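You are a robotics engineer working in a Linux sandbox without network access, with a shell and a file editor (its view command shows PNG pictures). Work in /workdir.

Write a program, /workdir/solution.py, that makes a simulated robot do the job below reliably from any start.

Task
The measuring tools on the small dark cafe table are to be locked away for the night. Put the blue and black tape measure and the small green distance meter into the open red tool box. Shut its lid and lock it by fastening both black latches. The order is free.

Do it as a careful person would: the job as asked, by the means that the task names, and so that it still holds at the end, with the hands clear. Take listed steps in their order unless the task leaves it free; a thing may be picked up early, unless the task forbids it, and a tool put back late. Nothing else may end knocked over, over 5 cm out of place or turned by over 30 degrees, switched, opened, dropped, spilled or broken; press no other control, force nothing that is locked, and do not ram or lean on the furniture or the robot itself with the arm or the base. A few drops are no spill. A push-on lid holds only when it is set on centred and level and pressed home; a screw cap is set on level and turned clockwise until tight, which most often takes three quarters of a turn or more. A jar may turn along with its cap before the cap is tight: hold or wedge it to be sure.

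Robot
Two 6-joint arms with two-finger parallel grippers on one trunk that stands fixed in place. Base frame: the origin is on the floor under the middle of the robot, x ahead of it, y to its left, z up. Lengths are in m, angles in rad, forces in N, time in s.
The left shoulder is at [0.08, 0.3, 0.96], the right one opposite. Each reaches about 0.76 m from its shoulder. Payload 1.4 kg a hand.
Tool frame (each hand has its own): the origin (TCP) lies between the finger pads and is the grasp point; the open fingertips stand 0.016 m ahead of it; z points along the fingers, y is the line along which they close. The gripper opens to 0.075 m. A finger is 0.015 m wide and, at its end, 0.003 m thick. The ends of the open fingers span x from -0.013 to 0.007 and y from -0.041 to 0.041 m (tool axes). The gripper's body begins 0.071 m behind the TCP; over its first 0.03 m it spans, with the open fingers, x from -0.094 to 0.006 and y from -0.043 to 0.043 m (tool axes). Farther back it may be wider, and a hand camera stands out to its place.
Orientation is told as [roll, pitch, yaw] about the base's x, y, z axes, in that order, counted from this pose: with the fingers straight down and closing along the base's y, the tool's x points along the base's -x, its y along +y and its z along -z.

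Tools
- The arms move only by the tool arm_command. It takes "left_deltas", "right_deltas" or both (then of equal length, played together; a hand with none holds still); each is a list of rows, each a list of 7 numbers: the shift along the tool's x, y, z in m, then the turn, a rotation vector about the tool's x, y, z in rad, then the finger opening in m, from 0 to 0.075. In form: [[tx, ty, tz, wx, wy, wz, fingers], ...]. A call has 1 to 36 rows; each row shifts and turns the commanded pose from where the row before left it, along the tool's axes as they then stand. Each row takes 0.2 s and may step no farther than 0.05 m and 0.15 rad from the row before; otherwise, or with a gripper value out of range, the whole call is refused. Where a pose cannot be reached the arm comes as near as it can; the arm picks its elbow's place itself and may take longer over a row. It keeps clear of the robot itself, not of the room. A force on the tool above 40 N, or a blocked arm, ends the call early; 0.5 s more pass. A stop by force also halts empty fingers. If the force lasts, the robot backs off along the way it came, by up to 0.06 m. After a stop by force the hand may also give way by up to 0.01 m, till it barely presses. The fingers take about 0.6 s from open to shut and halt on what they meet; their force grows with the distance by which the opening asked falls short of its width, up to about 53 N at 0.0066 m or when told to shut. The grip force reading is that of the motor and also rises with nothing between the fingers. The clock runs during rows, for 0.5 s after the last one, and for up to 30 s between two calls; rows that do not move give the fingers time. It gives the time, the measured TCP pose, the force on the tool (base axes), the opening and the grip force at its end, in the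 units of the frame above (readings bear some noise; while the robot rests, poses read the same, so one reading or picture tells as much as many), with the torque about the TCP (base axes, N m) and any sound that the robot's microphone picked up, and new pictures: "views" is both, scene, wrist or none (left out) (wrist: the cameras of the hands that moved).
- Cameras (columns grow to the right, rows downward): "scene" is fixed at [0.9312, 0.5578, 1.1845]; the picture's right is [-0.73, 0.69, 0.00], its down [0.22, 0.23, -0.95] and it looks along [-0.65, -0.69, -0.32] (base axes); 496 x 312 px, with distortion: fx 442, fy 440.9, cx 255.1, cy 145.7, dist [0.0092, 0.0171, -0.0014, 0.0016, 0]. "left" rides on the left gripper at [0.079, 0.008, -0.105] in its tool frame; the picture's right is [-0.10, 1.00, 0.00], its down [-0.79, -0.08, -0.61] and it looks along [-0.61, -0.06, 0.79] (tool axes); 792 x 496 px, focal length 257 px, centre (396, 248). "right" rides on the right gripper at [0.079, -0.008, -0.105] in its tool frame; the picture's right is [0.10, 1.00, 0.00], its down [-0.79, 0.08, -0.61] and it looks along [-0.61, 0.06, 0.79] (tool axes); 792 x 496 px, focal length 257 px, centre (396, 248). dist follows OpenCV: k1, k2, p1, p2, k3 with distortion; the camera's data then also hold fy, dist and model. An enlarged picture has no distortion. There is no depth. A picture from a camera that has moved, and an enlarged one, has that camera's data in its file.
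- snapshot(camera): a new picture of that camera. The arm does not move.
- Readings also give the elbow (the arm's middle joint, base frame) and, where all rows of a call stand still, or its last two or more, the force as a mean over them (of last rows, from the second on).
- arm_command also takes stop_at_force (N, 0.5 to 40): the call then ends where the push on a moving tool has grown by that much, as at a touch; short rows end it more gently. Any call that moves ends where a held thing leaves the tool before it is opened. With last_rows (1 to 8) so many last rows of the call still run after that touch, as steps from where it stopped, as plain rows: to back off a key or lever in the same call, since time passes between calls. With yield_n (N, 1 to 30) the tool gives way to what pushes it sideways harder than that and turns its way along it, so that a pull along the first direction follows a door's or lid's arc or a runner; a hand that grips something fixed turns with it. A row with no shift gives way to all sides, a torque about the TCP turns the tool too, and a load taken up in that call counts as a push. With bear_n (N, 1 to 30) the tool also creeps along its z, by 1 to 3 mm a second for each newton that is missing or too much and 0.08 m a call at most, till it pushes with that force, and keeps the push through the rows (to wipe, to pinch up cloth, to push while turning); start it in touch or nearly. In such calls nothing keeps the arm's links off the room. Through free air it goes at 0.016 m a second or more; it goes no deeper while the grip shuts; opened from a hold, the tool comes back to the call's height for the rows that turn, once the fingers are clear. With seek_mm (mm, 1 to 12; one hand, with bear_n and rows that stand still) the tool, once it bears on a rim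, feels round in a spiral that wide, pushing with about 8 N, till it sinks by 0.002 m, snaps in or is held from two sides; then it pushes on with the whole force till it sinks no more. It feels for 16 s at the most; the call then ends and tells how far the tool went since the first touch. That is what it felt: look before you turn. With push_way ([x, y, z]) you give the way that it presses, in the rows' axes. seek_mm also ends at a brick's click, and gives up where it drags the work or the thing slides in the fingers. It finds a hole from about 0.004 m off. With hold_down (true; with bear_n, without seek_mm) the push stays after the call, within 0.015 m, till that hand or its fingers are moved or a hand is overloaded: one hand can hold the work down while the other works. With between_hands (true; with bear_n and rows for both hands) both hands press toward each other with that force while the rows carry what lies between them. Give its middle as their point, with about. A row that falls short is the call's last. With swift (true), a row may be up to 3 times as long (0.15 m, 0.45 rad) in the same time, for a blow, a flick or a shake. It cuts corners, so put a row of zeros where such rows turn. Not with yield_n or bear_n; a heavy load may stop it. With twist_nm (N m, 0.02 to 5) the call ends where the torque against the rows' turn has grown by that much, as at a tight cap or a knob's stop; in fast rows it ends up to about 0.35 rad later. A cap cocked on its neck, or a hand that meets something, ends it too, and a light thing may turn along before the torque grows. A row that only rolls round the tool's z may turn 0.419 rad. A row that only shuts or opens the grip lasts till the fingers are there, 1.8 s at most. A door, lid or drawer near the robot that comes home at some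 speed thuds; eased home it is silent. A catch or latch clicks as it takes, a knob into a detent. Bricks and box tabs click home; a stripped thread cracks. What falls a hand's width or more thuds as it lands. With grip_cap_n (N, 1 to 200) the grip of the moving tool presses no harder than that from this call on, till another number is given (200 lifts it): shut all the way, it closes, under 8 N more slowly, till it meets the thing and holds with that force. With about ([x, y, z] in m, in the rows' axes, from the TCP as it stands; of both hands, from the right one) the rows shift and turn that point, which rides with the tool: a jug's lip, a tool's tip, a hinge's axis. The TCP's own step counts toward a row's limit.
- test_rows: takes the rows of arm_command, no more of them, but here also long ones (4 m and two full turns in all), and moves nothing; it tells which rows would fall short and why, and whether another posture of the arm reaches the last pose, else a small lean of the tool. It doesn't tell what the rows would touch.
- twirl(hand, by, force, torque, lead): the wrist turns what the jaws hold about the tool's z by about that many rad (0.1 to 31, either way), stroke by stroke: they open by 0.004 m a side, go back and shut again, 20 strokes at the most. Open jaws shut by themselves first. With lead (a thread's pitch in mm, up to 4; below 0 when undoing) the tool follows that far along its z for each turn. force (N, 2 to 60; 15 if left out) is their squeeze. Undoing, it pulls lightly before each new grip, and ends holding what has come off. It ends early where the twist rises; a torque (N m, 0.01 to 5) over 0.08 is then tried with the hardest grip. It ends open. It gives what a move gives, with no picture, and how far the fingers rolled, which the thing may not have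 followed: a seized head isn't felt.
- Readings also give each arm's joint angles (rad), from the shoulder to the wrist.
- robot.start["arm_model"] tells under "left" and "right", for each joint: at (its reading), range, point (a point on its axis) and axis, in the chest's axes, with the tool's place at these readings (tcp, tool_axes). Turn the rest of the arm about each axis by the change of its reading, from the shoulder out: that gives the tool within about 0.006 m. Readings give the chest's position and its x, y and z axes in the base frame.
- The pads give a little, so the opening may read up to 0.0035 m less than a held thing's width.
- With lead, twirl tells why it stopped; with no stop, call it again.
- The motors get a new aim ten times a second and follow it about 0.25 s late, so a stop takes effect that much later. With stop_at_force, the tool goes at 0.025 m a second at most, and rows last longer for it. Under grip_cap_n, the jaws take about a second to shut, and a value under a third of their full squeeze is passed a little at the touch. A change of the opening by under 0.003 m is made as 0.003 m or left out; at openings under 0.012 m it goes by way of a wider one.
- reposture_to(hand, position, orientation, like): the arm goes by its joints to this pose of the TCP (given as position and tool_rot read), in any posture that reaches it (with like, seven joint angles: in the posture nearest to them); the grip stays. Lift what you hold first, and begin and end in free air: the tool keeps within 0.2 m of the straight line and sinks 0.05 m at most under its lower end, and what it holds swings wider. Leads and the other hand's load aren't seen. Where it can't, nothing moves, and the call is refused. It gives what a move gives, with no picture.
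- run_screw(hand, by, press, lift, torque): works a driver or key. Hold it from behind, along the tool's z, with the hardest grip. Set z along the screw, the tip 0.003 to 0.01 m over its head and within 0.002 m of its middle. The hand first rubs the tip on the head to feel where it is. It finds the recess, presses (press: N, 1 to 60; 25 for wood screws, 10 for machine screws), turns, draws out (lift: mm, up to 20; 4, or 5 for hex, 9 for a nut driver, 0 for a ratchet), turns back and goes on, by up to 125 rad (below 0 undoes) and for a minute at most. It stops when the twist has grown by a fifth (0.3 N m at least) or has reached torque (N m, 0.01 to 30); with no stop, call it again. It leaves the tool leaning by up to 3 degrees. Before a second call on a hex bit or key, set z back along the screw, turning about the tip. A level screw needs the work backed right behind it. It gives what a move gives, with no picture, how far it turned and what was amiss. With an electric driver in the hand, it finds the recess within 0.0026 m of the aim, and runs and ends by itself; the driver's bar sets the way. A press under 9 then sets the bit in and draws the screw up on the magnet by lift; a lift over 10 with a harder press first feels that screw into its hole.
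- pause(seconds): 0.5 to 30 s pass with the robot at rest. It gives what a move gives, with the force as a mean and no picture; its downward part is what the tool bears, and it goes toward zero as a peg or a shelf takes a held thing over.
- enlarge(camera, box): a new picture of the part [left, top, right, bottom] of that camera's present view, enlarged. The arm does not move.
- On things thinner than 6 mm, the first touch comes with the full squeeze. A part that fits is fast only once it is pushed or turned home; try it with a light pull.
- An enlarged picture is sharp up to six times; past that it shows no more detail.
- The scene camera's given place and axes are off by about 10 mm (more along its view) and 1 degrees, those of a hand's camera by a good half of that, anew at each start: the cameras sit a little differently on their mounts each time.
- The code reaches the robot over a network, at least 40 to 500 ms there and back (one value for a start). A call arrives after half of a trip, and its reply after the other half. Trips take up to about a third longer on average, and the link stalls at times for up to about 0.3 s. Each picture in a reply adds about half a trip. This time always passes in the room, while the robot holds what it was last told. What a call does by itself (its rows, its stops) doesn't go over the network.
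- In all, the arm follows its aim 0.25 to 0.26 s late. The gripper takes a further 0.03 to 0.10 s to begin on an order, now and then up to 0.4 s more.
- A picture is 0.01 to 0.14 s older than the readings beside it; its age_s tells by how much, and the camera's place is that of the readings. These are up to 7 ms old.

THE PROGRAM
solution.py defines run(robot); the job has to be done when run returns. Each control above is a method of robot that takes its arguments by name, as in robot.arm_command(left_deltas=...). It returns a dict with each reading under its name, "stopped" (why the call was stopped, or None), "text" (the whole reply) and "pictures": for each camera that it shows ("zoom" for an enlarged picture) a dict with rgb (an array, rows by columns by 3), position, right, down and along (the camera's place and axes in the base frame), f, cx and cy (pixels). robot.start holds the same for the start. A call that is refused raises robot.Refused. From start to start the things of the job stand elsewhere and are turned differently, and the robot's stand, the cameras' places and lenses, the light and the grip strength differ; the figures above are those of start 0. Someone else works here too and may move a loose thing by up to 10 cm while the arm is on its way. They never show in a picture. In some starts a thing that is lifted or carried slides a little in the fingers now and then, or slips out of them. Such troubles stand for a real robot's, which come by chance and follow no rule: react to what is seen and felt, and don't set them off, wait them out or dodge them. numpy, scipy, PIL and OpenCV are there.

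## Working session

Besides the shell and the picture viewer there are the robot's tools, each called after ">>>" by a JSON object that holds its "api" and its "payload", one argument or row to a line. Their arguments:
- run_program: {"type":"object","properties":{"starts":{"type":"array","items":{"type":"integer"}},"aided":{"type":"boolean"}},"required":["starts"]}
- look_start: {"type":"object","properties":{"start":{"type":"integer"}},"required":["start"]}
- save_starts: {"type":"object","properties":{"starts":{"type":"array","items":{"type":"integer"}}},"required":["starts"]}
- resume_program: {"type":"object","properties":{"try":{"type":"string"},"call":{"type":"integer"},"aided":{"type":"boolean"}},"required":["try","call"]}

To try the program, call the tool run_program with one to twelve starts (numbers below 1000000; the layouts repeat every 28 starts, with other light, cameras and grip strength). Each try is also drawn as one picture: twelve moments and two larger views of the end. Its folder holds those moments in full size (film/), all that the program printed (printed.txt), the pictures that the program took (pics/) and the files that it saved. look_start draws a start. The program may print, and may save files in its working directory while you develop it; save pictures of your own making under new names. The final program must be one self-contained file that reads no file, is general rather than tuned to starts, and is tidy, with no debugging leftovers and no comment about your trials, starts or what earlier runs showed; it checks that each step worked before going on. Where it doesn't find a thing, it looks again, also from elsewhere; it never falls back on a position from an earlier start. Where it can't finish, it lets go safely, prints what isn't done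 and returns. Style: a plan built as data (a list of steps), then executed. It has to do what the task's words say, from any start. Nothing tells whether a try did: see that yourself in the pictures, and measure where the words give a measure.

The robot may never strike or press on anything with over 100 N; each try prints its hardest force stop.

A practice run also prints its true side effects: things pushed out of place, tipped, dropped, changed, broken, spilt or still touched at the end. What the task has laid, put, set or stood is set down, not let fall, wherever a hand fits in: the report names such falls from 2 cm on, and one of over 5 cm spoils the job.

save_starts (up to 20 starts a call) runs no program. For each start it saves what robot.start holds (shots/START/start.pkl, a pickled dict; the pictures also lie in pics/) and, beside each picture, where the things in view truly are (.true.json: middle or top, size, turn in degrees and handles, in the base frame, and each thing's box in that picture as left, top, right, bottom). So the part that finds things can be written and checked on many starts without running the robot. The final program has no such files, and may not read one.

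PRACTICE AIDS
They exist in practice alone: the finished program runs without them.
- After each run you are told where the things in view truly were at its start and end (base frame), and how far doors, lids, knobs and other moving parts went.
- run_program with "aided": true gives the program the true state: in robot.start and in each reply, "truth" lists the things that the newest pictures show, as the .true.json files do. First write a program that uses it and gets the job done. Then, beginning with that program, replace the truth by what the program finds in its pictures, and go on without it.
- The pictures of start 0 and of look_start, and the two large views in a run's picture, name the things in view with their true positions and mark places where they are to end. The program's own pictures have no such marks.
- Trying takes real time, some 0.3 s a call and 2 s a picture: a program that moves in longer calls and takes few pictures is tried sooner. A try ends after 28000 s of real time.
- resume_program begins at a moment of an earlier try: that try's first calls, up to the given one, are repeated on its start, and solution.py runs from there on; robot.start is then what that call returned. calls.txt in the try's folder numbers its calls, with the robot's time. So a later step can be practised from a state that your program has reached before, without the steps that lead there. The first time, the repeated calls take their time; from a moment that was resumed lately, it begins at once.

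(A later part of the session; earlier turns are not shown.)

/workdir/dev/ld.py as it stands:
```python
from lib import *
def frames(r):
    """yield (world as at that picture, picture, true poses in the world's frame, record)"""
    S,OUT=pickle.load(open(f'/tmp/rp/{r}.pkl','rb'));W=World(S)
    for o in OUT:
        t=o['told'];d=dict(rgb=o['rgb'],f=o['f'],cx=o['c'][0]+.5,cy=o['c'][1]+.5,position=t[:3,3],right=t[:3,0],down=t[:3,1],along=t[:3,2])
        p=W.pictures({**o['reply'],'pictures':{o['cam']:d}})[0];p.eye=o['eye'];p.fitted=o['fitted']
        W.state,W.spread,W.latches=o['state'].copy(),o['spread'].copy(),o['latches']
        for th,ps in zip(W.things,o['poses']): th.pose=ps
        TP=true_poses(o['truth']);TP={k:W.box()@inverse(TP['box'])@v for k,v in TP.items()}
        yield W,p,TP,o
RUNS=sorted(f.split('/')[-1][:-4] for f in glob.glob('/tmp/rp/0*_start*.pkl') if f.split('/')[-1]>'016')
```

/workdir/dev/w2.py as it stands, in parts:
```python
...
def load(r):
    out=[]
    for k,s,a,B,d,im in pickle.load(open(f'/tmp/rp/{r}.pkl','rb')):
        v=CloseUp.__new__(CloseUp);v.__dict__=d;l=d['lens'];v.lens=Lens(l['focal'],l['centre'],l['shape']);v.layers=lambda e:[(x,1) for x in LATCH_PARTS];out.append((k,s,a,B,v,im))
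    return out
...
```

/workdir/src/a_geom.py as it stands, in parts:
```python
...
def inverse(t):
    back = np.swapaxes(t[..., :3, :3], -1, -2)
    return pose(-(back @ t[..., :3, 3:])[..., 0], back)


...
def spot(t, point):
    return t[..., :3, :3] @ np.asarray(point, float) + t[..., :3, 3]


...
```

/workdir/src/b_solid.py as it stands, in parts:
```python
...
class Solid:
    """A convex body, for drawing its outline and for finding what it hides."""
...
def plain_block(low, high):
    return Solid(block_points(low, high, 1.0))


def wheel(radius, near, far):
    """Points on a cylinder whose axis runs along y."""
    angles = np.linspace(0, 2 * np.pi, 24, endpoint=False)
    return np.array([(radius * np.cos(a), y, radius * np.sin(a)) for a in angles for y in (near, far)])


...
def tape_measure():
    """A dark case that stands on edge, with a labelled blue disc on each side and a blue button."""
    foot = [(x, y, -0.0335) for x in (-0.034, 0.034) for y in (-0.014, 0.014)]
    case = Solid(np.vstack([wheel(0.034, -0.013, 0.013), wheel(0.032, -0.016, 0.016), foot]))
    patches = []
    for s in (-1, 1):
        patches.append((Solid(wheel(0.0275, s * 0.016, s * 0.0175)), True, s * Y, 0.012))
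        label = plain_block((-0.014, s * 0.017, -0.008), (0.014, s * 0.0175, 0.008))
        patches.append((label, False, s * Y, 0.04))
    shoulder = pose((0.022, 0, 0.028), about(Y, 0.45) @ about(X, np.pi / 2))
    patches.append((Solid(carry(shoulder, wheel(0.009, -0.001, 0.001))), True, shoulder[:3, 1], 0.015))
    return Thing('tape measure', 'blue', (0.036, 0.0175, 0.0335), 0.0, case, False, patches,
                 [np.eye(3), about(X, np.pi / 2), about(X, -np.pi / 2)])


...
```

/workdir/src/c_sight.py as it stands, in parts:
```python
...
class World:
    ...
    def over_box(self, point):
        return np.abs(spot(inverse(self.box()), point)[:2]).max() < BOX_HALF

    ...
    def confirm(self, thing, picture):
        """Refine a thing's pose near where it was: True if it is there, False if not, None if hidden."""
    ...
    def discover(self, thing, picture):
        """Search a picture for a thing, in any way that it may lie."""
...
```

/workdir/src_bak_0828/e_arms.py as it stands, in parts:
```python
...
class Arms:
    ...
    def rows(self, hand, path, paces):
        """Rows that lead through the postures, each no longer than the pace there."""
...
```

View /workdir/dev/m.png

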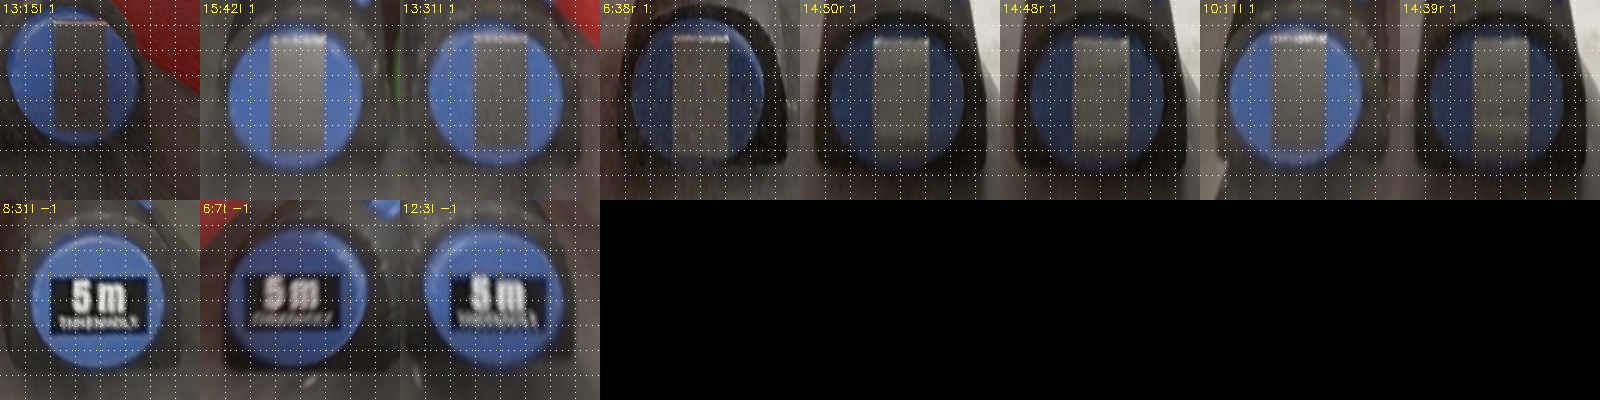

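```bash
cd /workdir/dev && export OMP_NUM_THREADS=1 OPENBLAS_NUM_THREADS=1 && python3 - <<'EOF'
def sub(f,a,b):
    s=open(f).read();assert s.count(a)==1,(f,a);open(f,'w').write(s.replace(a,b))
sub('../src/b_solid.py','''    patches = []
    for s in (-1, 1):
        patches.append((Solid(wheel(0.0275, s * 0.016, s * 0.0175)), True, s * Y, 0.012))
        label = plain_block((-0.014, s * 0.017, -0.008), (0.014, s * 0.0175, 0.008))
        patches.append((label, False, s * Y, 0.04))
''','''    patches = [(Solid(wheel(0.027, s * 0.016, s * 0.0175)), True, s * Y, 0.012) for s in (-1, 1)]
    patches.append((plain_block((-0.019, -0.0175, -0.0115), (0.019, -0.017, 0.0105)), False, -Y, 0.02))
    patches.append((plain_block((-0.011, 0.0175, -0.021), (0.011, 0.019, 0.024)), False, Y, 0.012))
''')
sub('../src/b_solid.py',"with a labelled blue disc on each side and a blue button.","with a blue button and two blue discs, under a label and a clip.")
EOF
cat > y2.py <<'EOF'
from ld import *
part=int(sys.argv[1]);rows=[]
for r in RUNS[part::2]:
    for W,p,TP,o in frames(r):
        if not p.fitted and o['cam']=='scene' or any(o['held'].values()) or W.lid<.5: continue
        for th in W.things:
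            if th.name in TP: th.pose=TP[th.name]
        t=W.things[0];T=t.pose
        if T is None: continue
        def e(): 
            d=inverse(T)@t.pose;return np.linalg.norm(d[:3,3])*1000,np.degrees(np.arctan2(d[1,0],d[0,0]))
        p.note=(0,0);c=W.confirm(t,p);ov,ar=p.note[:2];ce=e()
        t.pose=None;d=W.discover(t,p);de=e() if d else (0,0)
        rows.append((r[9:],o['k'],o['cam'][0],int(W.over_box(T[:3,3])),c,ov,ar,*ce,d,*de,np.sign(spot(inverse(T),p.eye[:3,3])[1])))
pickle.dump(rows,open(f'/tmp/y2_{part}.pkl','wb'))
EOF
cat > y3.py <<'EOF'
import pickle,numpy as np
R=sum((pickle.load(open(f'/tmp/y2_{k}.pkl','rb')) for k in (0,1)),[])
print(len(R),'confirm T/F/N',[sum(r[4] is v for r in R) for v in (True,False,None)],'discovered',sum(r[9] for r in R))
for lo,hi in((0,330),(330,660),(660,1e9)):
    for s in(-1,1):
        a=[r for r in R if r[4] is not None and lo<=r[6]<hi and not r[3] and r[12]==s]
        if a: print(lo,s,len(a),'ov pct',np.percentile([r[5] for r in a],[0,10,50]).round(2),'err',np.percentile([r[7] for r in a],[50,90,100]).round(1),np.percentile([abs(r[8]) for r in a],[50,90,100]).round(1),'disc',sum(r[9] for r in a))
for r in R:
    if r[4] is False or r[7]>6 or (r[9] and (r[10]>8 or abs(r[11])>12)): print(*[round(float(x),2) if isinstance(x,(float,np.floating)) else x for x in r])
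EOF
(python3 y2.py 0 & python3 y2.py 1; wait); python3 y3.py
```

```text
162 confirm T/F/N [103, 15, 44] discovered 77
0 -1 5 ov pct [0.4  0.4  0.42] err [0.  0.9 1. ] [0.  3.9 4.2] disc 0
0 1 4 ov pct [0.64 0.67 0.81] err [ 2.1  8.7 11.1] [1.7 3.7 4.5] disc 0
330 -1 30 ov pct [0.38 0.39 0.66] err [0.8 2.1 6.6] [ 0.4  3.6 15.1] disc 11
330 1 14 ov pct [0.62 0.65 0.75] err [1.6 2.8 3.9] [1.3 2.1 2.4] disc 9
660 -1 18 ov pct [0.74 0.79 0.86] err [1.2 1.8 2.7] [1.5 2.3 2.7] disc 15
660 1 32 ov pct [0.63 0.8  0.85] err [1.3 5.7 6.3] [0.8 2.2 3.7] disc 32
10 7 l 0 True 0.84 913.56 6.31 -0.73 True 5.11 1.34 1.0
10 51 l 1 True 0.92 2556.25 1.86 -1.93 True 1.66 178.46 1.0
12 28 l 0 False 0.63 668.84 0.0 0.0 True 13.19 36.54 1.0
14 38 s 0 False 0.42 366.01 0.0 0.0 False 0 0 -1.0
14 40 s 0 False 0.42 381.04 0.0 -0.0 False 0 0 -1.0
14 49 s 0 False 0.43 336.67 0.0 0.0 False 0 0 -1.0
14 51 s 0 False 0.44 347.59 0.0 0.0 False 0 0 -1.0
14 60 s 0 False 0.42 315.75 0.0 0.0 False 0 0 -1.0
14 62 s 0 False 0.42 319.74 0.0 0.0 False 0 0 -1.0
14 76 l 0 True 0.77 440.54 0.39 -0.47 True 35.6 -107.12 -1.0
14 80 s 0 False 0.43 341.68 0.0 0.0 False 0 0 -1.0
14 82 s 0 False 0.44 357.7 0.0 0.0 False 0 0 -1.0
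14 87 s 0 False 0.4 276.34 0.0 0.0 False 0 0 -1.0
14 88 s 0 False 0.4 338.99 0.0 -0.0 False 0 0 -1.0
14 89 s 0 False 0.41 334.29 0.0 -0.0 False 0 0 -1.0
14 90 s 0 False 0.38 333.52 0.0 -0.0 False 0 0 -1.0
14 91 s 0 False 0.38 384.64 0.0 0.0 False 0 0 -1.0
14 92 s 0 False 0.38 369.06 0.0 -0.0 False 0 0 -1.0
11 26 r 0 True 0.75 296.47 11.1 4.5 False 0 0 1.0
11 39 r 1 True 0.87 2808.08 4.13 0.76 True 4.88 179.28 1.0
13 15 l 0 True 0.85 774.46 6.25 2.35 True 6.58 1.67 1.0
13 74 r 1 True 0.96 1079.74 1.87 -2.45 True 42.52 -105.62 -1.0
15 28 s 0 True 0.65 406.97 6.55 -14.8 False 0 0 -1.0
15 30 s 0 True 0.66 407.98 6.56 -15.12 False 0 0 -1.0
8 51 l 1 True 0.93 2527.71 1.18 -4.2 True 1.15 176.47 -1.0
8 55 r 1 True 0.9 1905.54 4.77 -11.69 True 3.61 -12.86 -1.0
```

```bash
cd /workdir && wc -l src/*.py && cat src/c_sight.py
```

```text
  316 src/a_geom.py
  142 src/b_solid.py
  576 src/c_sight.py
  393 src/d_plan.py
  183 src/e_arms.py
  375 src/f_job.py
   51 src/g_run.py
 2036 total


# ---------------------------------------------------------------- pictures

HANDS = ('left', 'right')
NEAR = 0.01


def colour_maps(rgb):
    """How surely each pixel is red, green or blue (0 to 1), and how strong and how pure its red is."""
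    r, g, b = cv2.GaussianBlur(rgb.astype(np.float32), (0, 0), 0.7).transpose(2, 0, 1)
    red = (r - np.maximum(g, b) - 1.5 * np.maximum(g - b, 0)) / (r + 25)
    green = (g - np.maximum(r, b)) / (g + 25)
    blue = (b - np.maximum(r, g)) / (b + 25)
    return {'red': np.clip((red - 0.17) / 0.15, 0, 1), 'green': np.clip((green - 0.04) / 0.1, 0, 1),
            'blue': np.clip((blue - 0.07) / 0.14, 0, 1), 'redness': r - (g + b) / 2,
            'purity': (r - np.maximum(g, b)) / (r + 8)}


def sample(image, pixels):
    pixels = pixels.astype(np.float32)
    return cv2.remap(image, pixels[..., 0], pixels[..., 1], cv2.INTER_LINEAR,
                     borderMode=cv2.BORDER_REPLICATE)


class Lens:
    """A pinhole camera with a picture of a given size; points are in its own frame."""

    def __init__(self, focal, centre, shape):
        self.focal, self.centre, self.shape = focal, np.array(centre, float), tuple(shape)
        self.matrix = np.array([[focal, 0, centre[0]], [0, focal, centre[1]], [0, 0, 1]])

    def smaller(self, factor):
        return Lens(self.focal / factor, (self.centre + 0.5) / factor - 0.5,
                    [size // factor for size in self.shape])

    def pixels(self, points):
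        return points[..., :2] / np.maximum(points[..., 2:], NEAR) * self.focal + self.centre

    def rays(self, pixels):
        flat = (np.asarray(pixels, float) - self.centre) / self.focal
        return np.concatenate([flat, np.ones(flat.shape[:-1] + (1,))], -1)

    def holds(self, pixels, border=0):
        return ((pixels >= border) & (pixels <= np.array(self.shape[::-1]) - 1 - border)).all(-1)

    def canvas(self):
        return np.zeros(self.shape, np.uint8)

    def paint(self, canvas, solid, frame, value=1):
        points = carry(frame, solid.corners)
        if points[:, 2].min() < NEAR:
            a, b = carry(frame, solid.ends[:, 0]), carry(frame, solid.ends[:, 1])
            cut = (a[:, 2] < NEAR) != (b[:, 2] < NEAR)
            a, b = a[cut], b[cut]
            points = np.vstack([points[points[:, 2] >= NEAR],
                                a + (b - a) * ((NEAR - a[:, 2]) / (b[:, 2] - a[:, 2]))[:, None]])
        if len(points) > 2:
            outline = cv2.convexHull((self.pixels(points) * 16).astype(np.int32))
            cv2.fillConvexPoly(canvas, outline, int(value), shift=4)

    def paint_balls(self, canvas, centres, radii):
        coarse, distances = self.smaller(4), np.linalg.norm(centres, axis=1)
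        ahead = (centres[:, 2] > 0) & (distances > radii)
        if ahead.any():
            rays = unit(coarse.rays(np.mgrid[:coarse.shape[1], :coarse.shape[0]].T)).astype(np.float32)
            cones = centres[ahead] / np.sqrt(distances[ahead] ** 2 - radii[ahead] ** 2)[:, None]
            hit = ((rays @ cones.T.astype(np.float32)).max(-1) > 1).astype(np.uint8)
            canvas |= cv2.resize(hit, self.shape[::-1], interpolation=cv2.INTER_NEAREST)


class Picture:
    """One picture, free of distortion, with the arms' readings that go with it."""

    def __init__(self, camera, data, joints, openings):
        self.camera, self.joints, self.openings = camera, joints, openings
        self.rgb = np.ascontiguousarray(data['rgb'])
        self.lens = Lens(data['f'], (data['cx'] - 0.5, data['cy'] - 0.5), self.rgb.shape[:2])
        if data.get('dist') is not None:
            bent = self.lens.matrix.copy()
            bent[1, 1] = data.get('fy', data['f'])
            self.rgb = cv2.undistort(self.rgb, bent, np.array(data['dist']), None, self.lens.matrix)
        axes = Rotation.from_matrix(np.c_[data['right'], data['down'], data['along']]).as_matrix()
        self.told = pose(data['position'], axes)
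        self.maps = colour_maps(self.rgb)
        self.eye, self.fitted, self.at_odds = None, False, False

    def red_edges(self, pixels, outward, reach):
        """How far along each outward direction the red ends, and whether it does."""
        steps = np.arange(-reach - 5, reach + 5.1, 0.5)
        line = pixels[:, None] + outward[:, None] * steps[:, None]
        drop = ndimage.correlate1d(sample(self.maps['red'], line), np.r_[[1] * 8, 0, [-1] * 8] / 8, 1,
                                   mode='nearest') * (np.abs(steps) <= reach)
        rows, best = np.arange(len(pixels)), np.argmax(drop - 0.3 * np.abs(steps) / reach, 1)
        round_it = (best[:, None] + np.arange(-7, 6)).clip(1, len(steps) - 2)
        redness = sample(self.maps['redness'], line)
        fall = np.maximum(redness[rows[:, None], round_it - 1] - redness[rows[:, None], round_it + 1], 0)
        fall = np.maximum(fall - 0.4 * fall.max(1, keepdims=True), 0) + 1e-6
        return (fall * steps[round_it]).sum(1) / fall.sum(1), drop[rows, best] > 0.6

    def contrast(self):
        level = np.log(cv2.GaussianBlur(self.rgb.astype(np.float32), (0, 0), 0.8) + 20)
        return np.sqrt((cv2.Sobel(level, -1, 1, 0) ** 2 + cv2.Sobel(level, -1, 0, 1) ** 2).sum(2))


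class CloseUp:
    """A small square view round a point of a picture, against which poses of a shape are tried."""

    def __init__(self, picture, point, span, grain):
        ahead = point - picture.eye[:3, 3]
        self.depth, size = np.linalg.norm(ahead), int(span / grain)
        across = unit(np.cross(picture.eye[:3, 1], ahead))
        self.eye = pose(picture.eye[:3, 3], np.c_[across, np.cross(unit(ahead), across), unit(ahead)])
        self.lens = Lens(self.depth / grain, ((size - 1) / 2,) * 2, (size, size))
        self.rays = self.lens.rays(np.mgrid[:size, :size].T) @ self.eye[:3, :3].T
        local = self.rays @ picture.eye[:3, :3]
        self.maps, self.pixels = picture.maps, picture.lens.pixels(local)
        self.shown = picture.lens.holds(self.pixels, 2) & (local[..., 2] > NEAR)
        self.layers = self.colour = self.worth = None

    def depths(self, solid, frame):
        """How far off each pixel shows a solid; infinite where it doesn't."""
        eye, rays = spot(inverse(frame), self.eye[:3, 3]), self.rays.reshape(-1, 3) @ frame[:3, :3]
        return solid.entry(eye, rays).reshape(self.shown.shape)

    def seek(self, layers, colour):
        """Look for a shape by its colour."""
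        self.layers, self.colour = layers, colour * self.shown
        self.worth = ((1 - 2 * colour) * self.shown).astype(np.float32)

    def seek_before_red(self, solids):
        """Look for solids by their whole outline, where all else that is shown is red."""
        purity = sample(self.maps['purity'], self.pixels)
        usual = max(0.3, np.percentile(purity[self.shown], 80)) if self.shown.any() else 1.0
        self.seek(lambda eye: [(solid, True) for solid in solids], np.clip((0.76 - purity / usual) / 0.25, 0, 1))

    def drawn(self, place):
        seen, canvas = inverse(self.eye) @ place, self.lens.canvas()
        for solid, coloured in self.layers(inverse(seen)[:3, 3]):
            self.lens.paint(canvas, solid, seen, coloured)
        return canvas

    def costs(self, places):
        return np.array([cv2.sumElems(self.worth * self.drawn(place))[0] for place in places])

    def agreement(self, place):
        """The overlap of the drawn colour with the seen, and how much of it shows, in square mm."""
        canvas = self.drawn(place) * self.shown
        near = cv2.dilate(canvas, np.ones((15, 15), np.uint8))
        both = (canvas * self.colour).sum()
        grain = np.linalg.norm(place[:3, 3] - self.eye[:3, 3]) / self.lens.focal * 1000
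        return 2 * both / max(canvas.sum() + (near * self.colour).sum(), 1), canvas.sum() * grain ** 2


# A finger's outline as its hand's camera sees it: x, thickness and z in the tool frame.
FINGER_OUTLINE = np.array([
    (11.7, 19.6, -58.9), (8.1, 21.8, -50.8), (6.4, 17.5, -35.5), (7.1, 10.9, -22.0),
    (6.4, 7.0, -10.5), (5.0, 4.5, 9.6), (7.0, 1.0, 14.5), (3.5, -0.3, 14.9), (-5.9, 0.1, 15.6),
    (-20.6, 0.2, -2.0), (-41.0, 1.3, -26.6)]) / 1000


def mount_error(pictures, mount):
    """How a hand's camera sits off its told mount, from its own open fingers; None if unclear."""
    lens, contrast = pictures[0].lens, np.median([p.contrast() for p in pictures], 0)
    x, thick, z = FINGER_OUTLINE.T
    corners = np.array([np.c_[x, side * (WIDE / 2 + thick), z] for side in (-1, 1)])
    runs = np.diff(corners, axis=1)
    points = np.concatenate([corners[:, :-1] + t * runs for t in (0.17, 0.5, 0.83)]).reshape(-1, 3)
    runs = np.concatenate([runs] * 3).reshape(-1, 3)
    shifts = np.mgrid[-14:15, -14:15, -14:15:2].reshape(3, -1).T / 1000
    soft = cv2.GaussianBlur(np.minimum(contrast, 0.8), (0, 0), 1.0)
    fit = sample(soft, lens.pixels(carry(inverse(mount), points) - shifts[:, None])).mean(1)
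    error = np.r_[shifts[np.argmax(fit - 160 * (shifts ** 2).sum(1))], 0, 0, 0]
    usual = np.repeat([0.017, 0.027], 3)

    def seen(six, where=points):
        return lens.pixels(carry(inverse(mount @ nudge(six)), where))

    for reach in (4, 2.5):
        pixels = seen(error)
        across = unit(seen(error, points + 0.01 * runs) - pixels)[:, ::-1] * (1, -1)
        steps = np.arange(-reach, reach + 0.1, 0.25)
        line = sample(contrast, pixels[:, None] + across[:, None] * steps[:, None])
        best = np.argmax(np.minimum(line, 1.5) * (1 - 0.3 * np.abs(steps) / reach) + 0.01 * line, 1)
        found = (line[np.arange(len(best)), best] > 0.25) & (np.abs(steps[best]) < reach)
        edges = pixels + across * steps[best][:, None]
        result = least_squares(
            lambda z: np.r_[((seen(z * usual) - edges) * across).sum(1) * found / 0.7, z],
            error / usual, loss='cauchy')
        error = result.x * usual
    return error if (found & (np.abs(result.fun[:-6]) < 1.5)).mean() > 0.6 else None


# ---------------------------------------------------------------- what is known of the scene

BOX, LID, SCENE, PLAY = slice(0, 4), 4, slice(5, 11), slice(11, 17)
ARM = {'left': slice(17, 29), 'right': slice(29, 41)}
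MOUNT = {'left': slice(41, 47), 'right': slice(47, 53)}
Fit = namedtuple('Fit', 'share marks surprise state spread')
NO_FIT = Fit(0.0, 0, 0.0, None, None)
# The part of the table, in the box's frame, on which the things are looked for.
TABLE_X, TABLE_Y = (-0.15, 0.43), (-0.27, 0.22)
OUTLINE_AREA = 1200


class World:
    """A Kalman filter over the box, its lid and the errors of both arms and all three cameras.

    The red box is the landmark: each picture of its outline corrects all of these together.
    """

    def __init__(self, start):
        self.chains = {h: Chain(start['arm_model'][h], np.array(start['chest position'])) for h in HANDS}
        self.state, doubt = np.zeros(53), np.zeros(53)
        doubt[BOX], doubt[LID] = (0.04, 0.04, 0.03, 0.15), 0.1
        doubt[SCENE] = (0.008, 0.008, 0.014, 0.014, 0.014, 0.014)
        for hand in HANDS:
            doubt[ARM[hand]] = (0.012, 0.012, 0.012, 0.012, 0.012, 0.004,
                                0.02, 0.02, 0.02, 0.05, 0.025, 0.025)
            doubt[MOUNT[hand]] = (0.005, 0.005, 0.005, 0.007, 0.007, 0.007)
        self.spread, self.first_doubt = np.diag(doubt ** 2), doubt
        self.latches = {-1: LATCH_OPEN, 1: LATCH_OPEN}
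        self.things = [tape_measure(), distance_meter()]
        self.portraits = {hand: [] for hand in HANDS}
        own = [picture for picture in self.pictures(start) if picture.camera in HANDS]
        self.lenses = {picture.camera: picture.lens for picture in own}
        self.mounts = {picture.camera: self.told_mount(picture) for picture in own}

    def box(self, state=None):
        state = self.state if state is None else state
        return pose(state[..., :3], about(Z, state[..., 3]))

    @property
    def lid(self):
        return self.state[LID]

    def arm(self, hand, state=None):
        state = self.state if state is None else state
        return TrueChain(self.chains[hand], state[..., ARM[hand]])

    def pictures(self, reply):
        joints = {h: np.array(reply[h + '_joint angles'])[self.chains[h].used] for h in HANDS}
        openings = {h: reply[h + '_opening'] for h in HANDS}
        return [Picture(camera, data, joints, openings) for camera, data in reply['pictures'].items()]

    def told_mount(self, picture):
        return inverse(self.chains[picture.camera].forward(picture.joints[picture.camera])) @ picture.told

    def mount(self, picture, state):
        return self.told_mount(picture) @ nudge(state[..., MOUNT[picture.camera]])

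    def eye(self, picture, state):
        """Where the picture's camera truly was."""
        if picture.camera not in HANDS:
            return picture.told @ nudge(state[..., SCENE])
        tool = self.arm(picture.camera, state).forward(picture.joints[picture.camera])
        return tool @ nudge(state[..., PLAY]) @ self.mount(picture, state)

    def robot_mask(self, picture, lens, eye, depth=np.inf):
        """The pixels that the robot covers nearer than depth, for a lens at the picture's eye."""
        mask, back = lens.canvas(), inverse(eye)
        for hand in HANDS:
            arm, q, opening = self.arm(hand), picture.joints[hand], picture.openings[hand]
            body = Body(arm, opening, upper_arm=True)
            centres = carry(back, body.placed(q))
            shown = np.linalg.norm(centres, axis=1) < depth
            if hand == picture.camera:
                shown &= body.link < 5
                margin = 0.002 + 1.2 * math.sqrt(np.diag(self.spread)[MOUNT[hand]][:3].max())
                tool = back @ picture.eye @ inverse(self.mount(picture, self.state))
                parts = [np.vstack(finger_corners(opening, side)) for side in (-1, 1)]
                parts.append(block_points((-0.094, -0.062, -0.085), (0.008, 0.062, -0.056), 1.0))
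                for part in parts:
                    grown = part[:, None] + margin * np.vstack([np.eye(3), -np.eye(3)])
                    lens.paint(mask, Solid(grown.reshape(-1, 3)), tool)
            lens.paint_balls(mask, centres[shown], body.radii[shown] + 0.012)
        return mask

    def red_parts(self, state):
        return [(BOX_BODY, np.eye(4)), (LID_BODY, lid_frame(state[LID]))]

    def red_fit(self, picture, mask, factor):
        """A cost for states: minus the pixels of red, less those of other colours, in the box."""
        lens = picture.lens.smaller(factor)
        worth = 0.6 * (1 - picture.maps['red']) * (mask == 0) - picture.maps['red']
        worth = cv2.resize(worth, lens.shape[::-1], interpolation=cv2.INTER_AREA)

        def cost(states):
            costs = []
            for state, seen in zip(states, inverse(self.eye(picture, states)) @ self.box(states)):
< truncated lines 300-320 >
...ID_OPEN) ** 2 + 500 * turned_away

        found = []
        for k in 1 + np.argsort(-sizes[1:, 4])[:2]:
            distance = picture.lens.focal * math.sqrt(0.1 / sizes[k, 4])
            foot = spot(picture.eye, picture.lens.rays(middles[k]) * distance) - 0.17 * Z
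            if distance < 2.0:
                found += [search(cost, np.r_[foot, heading, LID_OPEN], (0.06, 0.06, 0.04, 0.3, 0.05), 10, 48)
                          for heading in np.linspace(0.5, 1.5, 7) * np.pi]
        found = [search(cost, guess, (0.02, 0.02, 0.015, 0.08, 0.04), 12)
                 for _, guess in sorted(found, key=lambda f: f[0])[:3]]
        fits = [self.fit_outline(picture, states(guess[None])[0], self.spread) for _, guess in found]
        return self.adopt(picture, max(fits, key=lambda fit: fit.share, default=NO_FIT))

    def outline_marks(self, picture, mask, state):
        """Points of the box's outline that the picture can show: on which part, where, which way."""
        seen = inverse(self.eye(picture, state)) @ self.box(state)
        parts = self.red_parts(state)
        others = [(LATCH_BODY, latch_frame(*latch)) for latch in self.latches.items()]
        others += [(thing.body, inverse(self.box(state)) @ thing.pose) for thing in self.things
                   if thing.pose is not None and not self.is_packed(thing)]
        marks = []
        for k, (solid, frame) in enumerate(parts):
            points, outward = solid.outline(inverse(seen @ frame)[:3, 3], 0.008)
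            ahead = carry(seen @ frame, points)
            pixels = picture.lens.pixels(ahead)
            shown = (ahead[:, 2] > 0.03) & picture.lens.holds(pixels, 5)
            shown[shown] = mask[tuple(pixels[shown, ::-1].astype(int).T)] == 0
            for other, other_frame in [parts[1 - k]] + others:
                eye = inverse(seen @ other_frame)[:3, 3]
                for step in (0.006, -0.003):
                    rays = carry(inverse(other_frame) @ frame, points + step * outward) - eye
                    shown &= np.isinf(other.entry(eye, rays))
            across = unit((outward @ (seen @ frame)[:3, :3].T)[:, :2])
            marks.append((np.full(shown.sum(), k), points[shown], across[shown]))
        return [np.concatenate(column) for column in zip(*marks)]

    def mark_pixels(self, picture, states, part, points):
        seen = inverse(self.eye(picture, states)) @ self.box(states)
        on_lid = carry(seen @ lid_frame(states[:, LID]), points)
        return picture.lens.pixels(np.where(part[:, None] == 1, on_lid, carry(seen, points)))

    def fit_outline(self, picture, before, spread):
        """A state, corrected by the box's outline in a picture."""
        picture.eye = self.eye(picture, before)
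        depth = np.linalg.norm(spot(self.box(before), 0.2 * Z) - picture.eye[:3, 3])
        mask = self.robot_mask(picture, picture.lens, picture.eye, depth + 0.05)
        spread = spread.copy()
        spread[PLAY, PLAY] = np.diag(np.repeat([0.0015, 0.004], 3) ** 2)
        steps = np.vstack([np.zeros(len(before)), 1e-6 * np.eye(len(before))])
        state = before + self.rough_step(picture, mask, before + steps, spread)
        for reach in (14, 8, 5, 3, 3):
            part, points, across = self.outline_marks(picture, mask, state)
            if len(part) < 25:
                return NO_FIT
            pixels = self.mark_pixels(picture, state + steps, part, points)
            slopes = ((pixels[1:] - pixels[0]) * across).sum(2).T / 1e-6
            misses, found = picture.red_edges(pixels[0], across, reach)
            misses, left = misses + slopes @ (state - before), np.zeros(len(part))
            for _ in range(5):
                weights = found / (1 + (left / max(0.6, reach / 5)) ** 2) / max(1.0, reach / 4) ** 2
                after = np.linalg.solve(np.eye(len(state)) + spread @ (slopes.T * weights) @ slopes, spread)
                step = after @ slopes.T @ (weights * misses)
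                left = misses - slopes @ step
            state = before + step
        surprise = step @ np.linalg.solve(spread, step)
        picture.note = (len(part), (found & (np.abs(left) < 1.2)).mean(), surprise)
        share = ((found & (np.abs(left) < 1.2)).sum() - 6) / len(part)
        return Fit(share * (surprise < 40), len(part), surprise, state, (after + after.T) / 2)

    def adopt(self, picture, fit):
        picture.fitted = fit.share > 0.53
        picture.at_odds = fit.marks > 60 and (not picture.fitted or fit.surprise > 15)
        picture.eye = self.eye(picture, fit.state if picture.fitted else self.state)
        if not picture.fitted:
            return False
        for thing in self.things:
            if self.is_packed(thing):
                thing.pose = self.box(fit.state) @ inverse(self.box()) @ thing.pose
            elif thing.pose is not None:
                thing.pose = shifted(thing.pose, (fit.state - self.state)[2] * Z)
        self.state, self.spread = fit.state, fit.spread
        self.state[PLAY], self.spread[PLAY], self.spread[:, PLAY] = 0, 0, 0
        return True

    def rough_step(self, picture, mask, states, spread):
        """The change of the first state that best covers the red, where the doubt is wide."""
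        seen = inverse(self.eye(picture, states)) @ self.box(states)
        slopes = np.c_[six_of(inverse(seen[0]) @ seen[1:]), states[1:, LID] - states[0, LID]].T / 1e-6
        doubt = slopes @ spread @ slopes.T
        if np.diag(doubt)[3:].max() < 0.012 ** 2 and np.diag(doubt)[:3].max() < 0.005 ** 2:
            return 0.0
        gain = spread @ slopes.T @ np.linalg.solve(doubt, np.linalg.cholesky(doubt))
        fit = self.red_fit(picture, mask, 4)
        return gain @ search(lambda z: fit(states[0] + z @ gain.T) + 3 * (z ** 2).sum(1),
                             np.zeros(7), np.full(7, 1.3), 16)[1]

    def unsettled(self, shift, lid_angle=None, lid_doubt=0.1):
        """State and spread if the box was pushed by about so much, and the lid is now near an angle."""
        state, spread = self.state.copy(), self.spread.copy()
        spread[BOX, BOX] += np.diag([shift, shift, 0, 4.5 * shift]) ** 2
        if lid_angle is not None:
            state[LID], spread[LID], spread[:, LID] = lid_angle, 0, 0
            spread[LID, LID] = lid_doubt ** 2
        return state, spread

    def unsettle(self, shift, lid_angle=None):
        self.state, self.spread = self.unsettled(shift, lid_angle)

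    def forget_arm(self, hand):
        self.portraits[hand] = []
        for where in (ARM[hand], MOUNT[hand]):
            self.state[where], self.spread[where], self.spread[:, where] = 0, 0, 0
            self.spread[where, where] = np.diag(self.first_doubt[where] ** 2)

    def covers_better(self, picture, one, other):
        cost = self.red_fit(picture, self.robot_mask(picture, picture.lens, picture.eye), 4)
        return np.less(*cost(np.array([one.state, other.state])))

    def learn(self, picture):
        """Take in a picture; where the box isn't as expected, allow that it or its lid was moved."""
        hand = picture.camera
        if hand in HANDS and picture.openings[hand] > WIDE - 0.001 and len(self.portraits[hand]) < 3:
            self.portraits[hand].append(picture)
            if len(self.portraits[hand]) in (1, 3):
                self.learn_mount(hand)
        fit = self.fit_outline(picture, self.state, self.spread)
        for shift, lid_angle in ((0.005, LID_OPEN * (self.lid < LID_OPEN / 2)), (0.04, self.lid)):
            if fit.share < 0.72 and fit is not NO_FIT:
                other = self.fit_outline(picture, *self.unsettled(shift, lid_angle, 0.3))
                if other.share > max(fit.share + 0.15, 0.6) and self.covers_better(picture, other, fit):
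                    fit = other
        return self.adopt(picture, fit)

    def learn_mount(self, hand):
        pictures, where = self.portraits[hand], MOUNT[hand]
        error = mount_error(pictures, self.told_mount(pictures[0]))
        if error is not None:
            noise = np.repeat([0.0015, 0.008], 3) * (2 if len(pictures) == 1 else 1)
            gain = self.spread[:, where] @ np.linalg.inv(self.spread[where, where] + np.diag(noise ** 2))
            self.state = self.state + gain @ (error - self.state[where])
            self.spread = self.spread - gain @ self.spread[where]

    def over_box(self, point):
        return np.abs(spot(inverse(self.box()), point)[:2]).max() < BOX_HALF

    def is_packed(self, thing):
        return (thing.pose is not None and self.over_box(thing.pose[:3, 3])
                and thing.pose[2, 3] < self.box()[2, 3] + BOX_HEIGHT - 0.04)

    def close_up(self, picture, thing, point, span, grain):
        """A view round a point, in which to look for a thing: by its colour or, in the box, its outline."""
        view, box = CloseUp(picture, point, span, grain), self.box()
        view.shown &= self.robot_mask(picture, view.lens, view.eye, view.depth) == 0
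        others = [(other.hull, other.pose) for other in self.things if other is not thing and other.pose is not None]
        others.append((LID_BLOCK, box @ lid_frame(self.lid)))
        if self.over_box(point):
            view.shown &= np.isfinite(view.depths(BOX_MOUTH, box))
            for solid, frame in others:
                view.shown &= np.isinf(view.depths(solid, frame))
            view.seek_before_red([thing.body])
            return view
        others += [(BOX_BLOCK, box)] + [(LATCH_BODY, box @ latch_frame(*latch)) for latch in self.latches.items()]
        for solid, frame in others:
            view.shown &= view.depths(solid, frame) > view.depth
        view.seek(thing.layers, sample(picture.maps[thing.colour], view.pixels))
        return view

    def confirm(self, thing, picture):
        """Refine a thing's pose near where it was: True if it is there, False if not, None if hidden."""
        view = self.close_up(picture, thing, thing.pose[:3, 3], 2 * thing.half[0] + 0.06, 0.0007)
        least_area = OUTLINE_AREA if self.is_packed(thing) else thing.least_area
        if view.agreement(thing.pose)[1] < least_area / 3:
            return None

        def places(x):
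            return pose(thing.pose[:3, 3] + x * (1, 1, 0), about(Z, x[:, 2]) @ thing.pose[:3, :3])

        usual = np.array([0.005, 0.005, 0.08])
        best = search(lambda x: view.costs(places(x)) + 6 * ((x / usual) ** 2).sum(1),
                      np.zeros(3), 1.3 * usual, 12, 36)[1]
        place = places(best[None])[0]
        overlap, area = view.agreement(place)
        picture.note = (overlap, area)
        if overlap < (0.7 if area > 2 * least_area else 0.5) or area < least_area / 3:
            return False
        thing.pose = place
        return True

    def blob_spots(self, lens, eye, colour, height, least_area):
        """The points, at a height over the table, of a view's patches of colour; the largest first."""
        patches = cv2.morphologyEx((colour > 0.5).astype(np.uint8), cv2.MORPH_CLOSE, np.ones((5, 5), np.uint8))
        _, _, sizes, middles = cv2.connectedComponentsWithStats(patches)
        for k in 1 + np.argsort(-sizes[1:, 4]):
            ray = eye[:3, :3] @ lens.rays(middles[k])
            depth = (self.box()[2, 3] + height - eye[2, 3]) / min(ray[2], -1e-6)
            if sizes[k, 4] * (1000 * depth / lens.focal) ** 2 > least_area:
                yield eye[:3, 3] + depth * ray

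    def likely_spots(self, thing, picture):
        """Places where a picture shows the thing's colour on the table, or anything in the box."""
        spots = []
        for point in self.blob_spots(picture.lens, picture.eye, picture.maps[thing.colour], thing.half[2], 60):
            x, y, _ = spot(inverse(self.box()), point)
            if (TABLE_X[0] < x < TABLE_X[1] and TABLE_Y[0] < y < TABLE_Y[1] and not self.over_box(point)
                    and all(np.linalg.norm(point - other) > 0.03 for other in spots)):
                spots.append(point)
        view = self.close_up(picture, thing, spot(self.box(), 0.03 * Z), 0.34, 0.002)
        inside = self.blob_spots(view.lens, view.eye, view.colour, thing.half[2], OUTLINE_AREA)
        return spots[:4] + [point for point in inside if self.over_box(point)][:2]

    def discover(self, thing, picture):
        """Search a picture for a thing, in any way that it may lie."""
        found = []
        for point in self.likely_spots(thing, picture):
            view = self.close_up(picture, thing, point, 2 * thing.half[0] + 0.09, 0.0012)
            inside = self.over_box(point)
            for rest in thing.rests:
                def places(x):
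                    return thing.resting(self.box()[2, 3] + WALL * inside, rest, *x.T)

                def cost(x):
                    return view.costs(places(x))

                tries = [search(cost, np.r_[point[:2], heading], (0.012, 0.012, 0.4), 7, 30)
                         for heading in np.arange(6) * np.pi / 3]
                worth, best = search(cost, min(tries, key=lambda t: t[0])[1], (0.003, 0.003, 0.1), 8, 30)
                overlap, area = view.agreement(places(best))
                picture.note = (overlap, area)
                upright = rest is thing.rests[0]
                least = (0.8, OUTLINE_AREA) if inside else (0.7, thing.least_area) if upright else (0.8, 1000)
                if overlap > least[0] and area > least[1]:
                    found.append((worth * (1.15 if upright and not inside else 1), places(best)))
                    if overlap > 0.85 and not inside:
                        break
        if found:
            thing.pose = min(found, key=lambda f: f[0])[1]
        return bool(found)

    def latch_view(self, picture, side):
        """A view of a latch before the red front of the shut box."""
        box = self.box()
        view = CloseUp(picture, spot(box @ latch_frame(side, 0.3), (0, 0, 0.02)), 0.1, 0.0004)
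        behind = [np.isfinite(view.depths(solid, box @ frame)) for solid, frame in RED_FRONT]
        view.shown &= np.any(behind, 0) & (self.robot_mask(picture, view.lens, view.eye, view.depth) == 0)
        view.seek_before_red(LATCH_PARTS)
        return view

    def measure_latch(self, picture, side):
        """Take a latch's angle from a picture; tell whether it showed clearly."""
        view = self.latch_view(picture, side)

        def places(x):
            return self.box() @ shifted(latch_frame(side, x[:, 0]), x[:, 1:])

        def cost(x):
            return view.costs(places(x)) + 10 * ((x[:, 1:] / 0.0015) ** 2).sum(1)

        angles = np.outer(np.linspace(0, LATCH_OPEN, 15), (1, 0, 0, 0))
        best = search(cost, angles[np.argmin(cost(angles))], (0.08, 0.002, 0.002, 0.002), 20, 42)[1]
        overlap, area = view.agreement(places(best[None])[0])
        picture.note = (overlap, area, np.degrees(best[0]), *best[1:] * 1000)
        if overlap < 0.8 or area < 300:
            return False
        self.latches[side] = max(best[0], 0.0)
        return True
```

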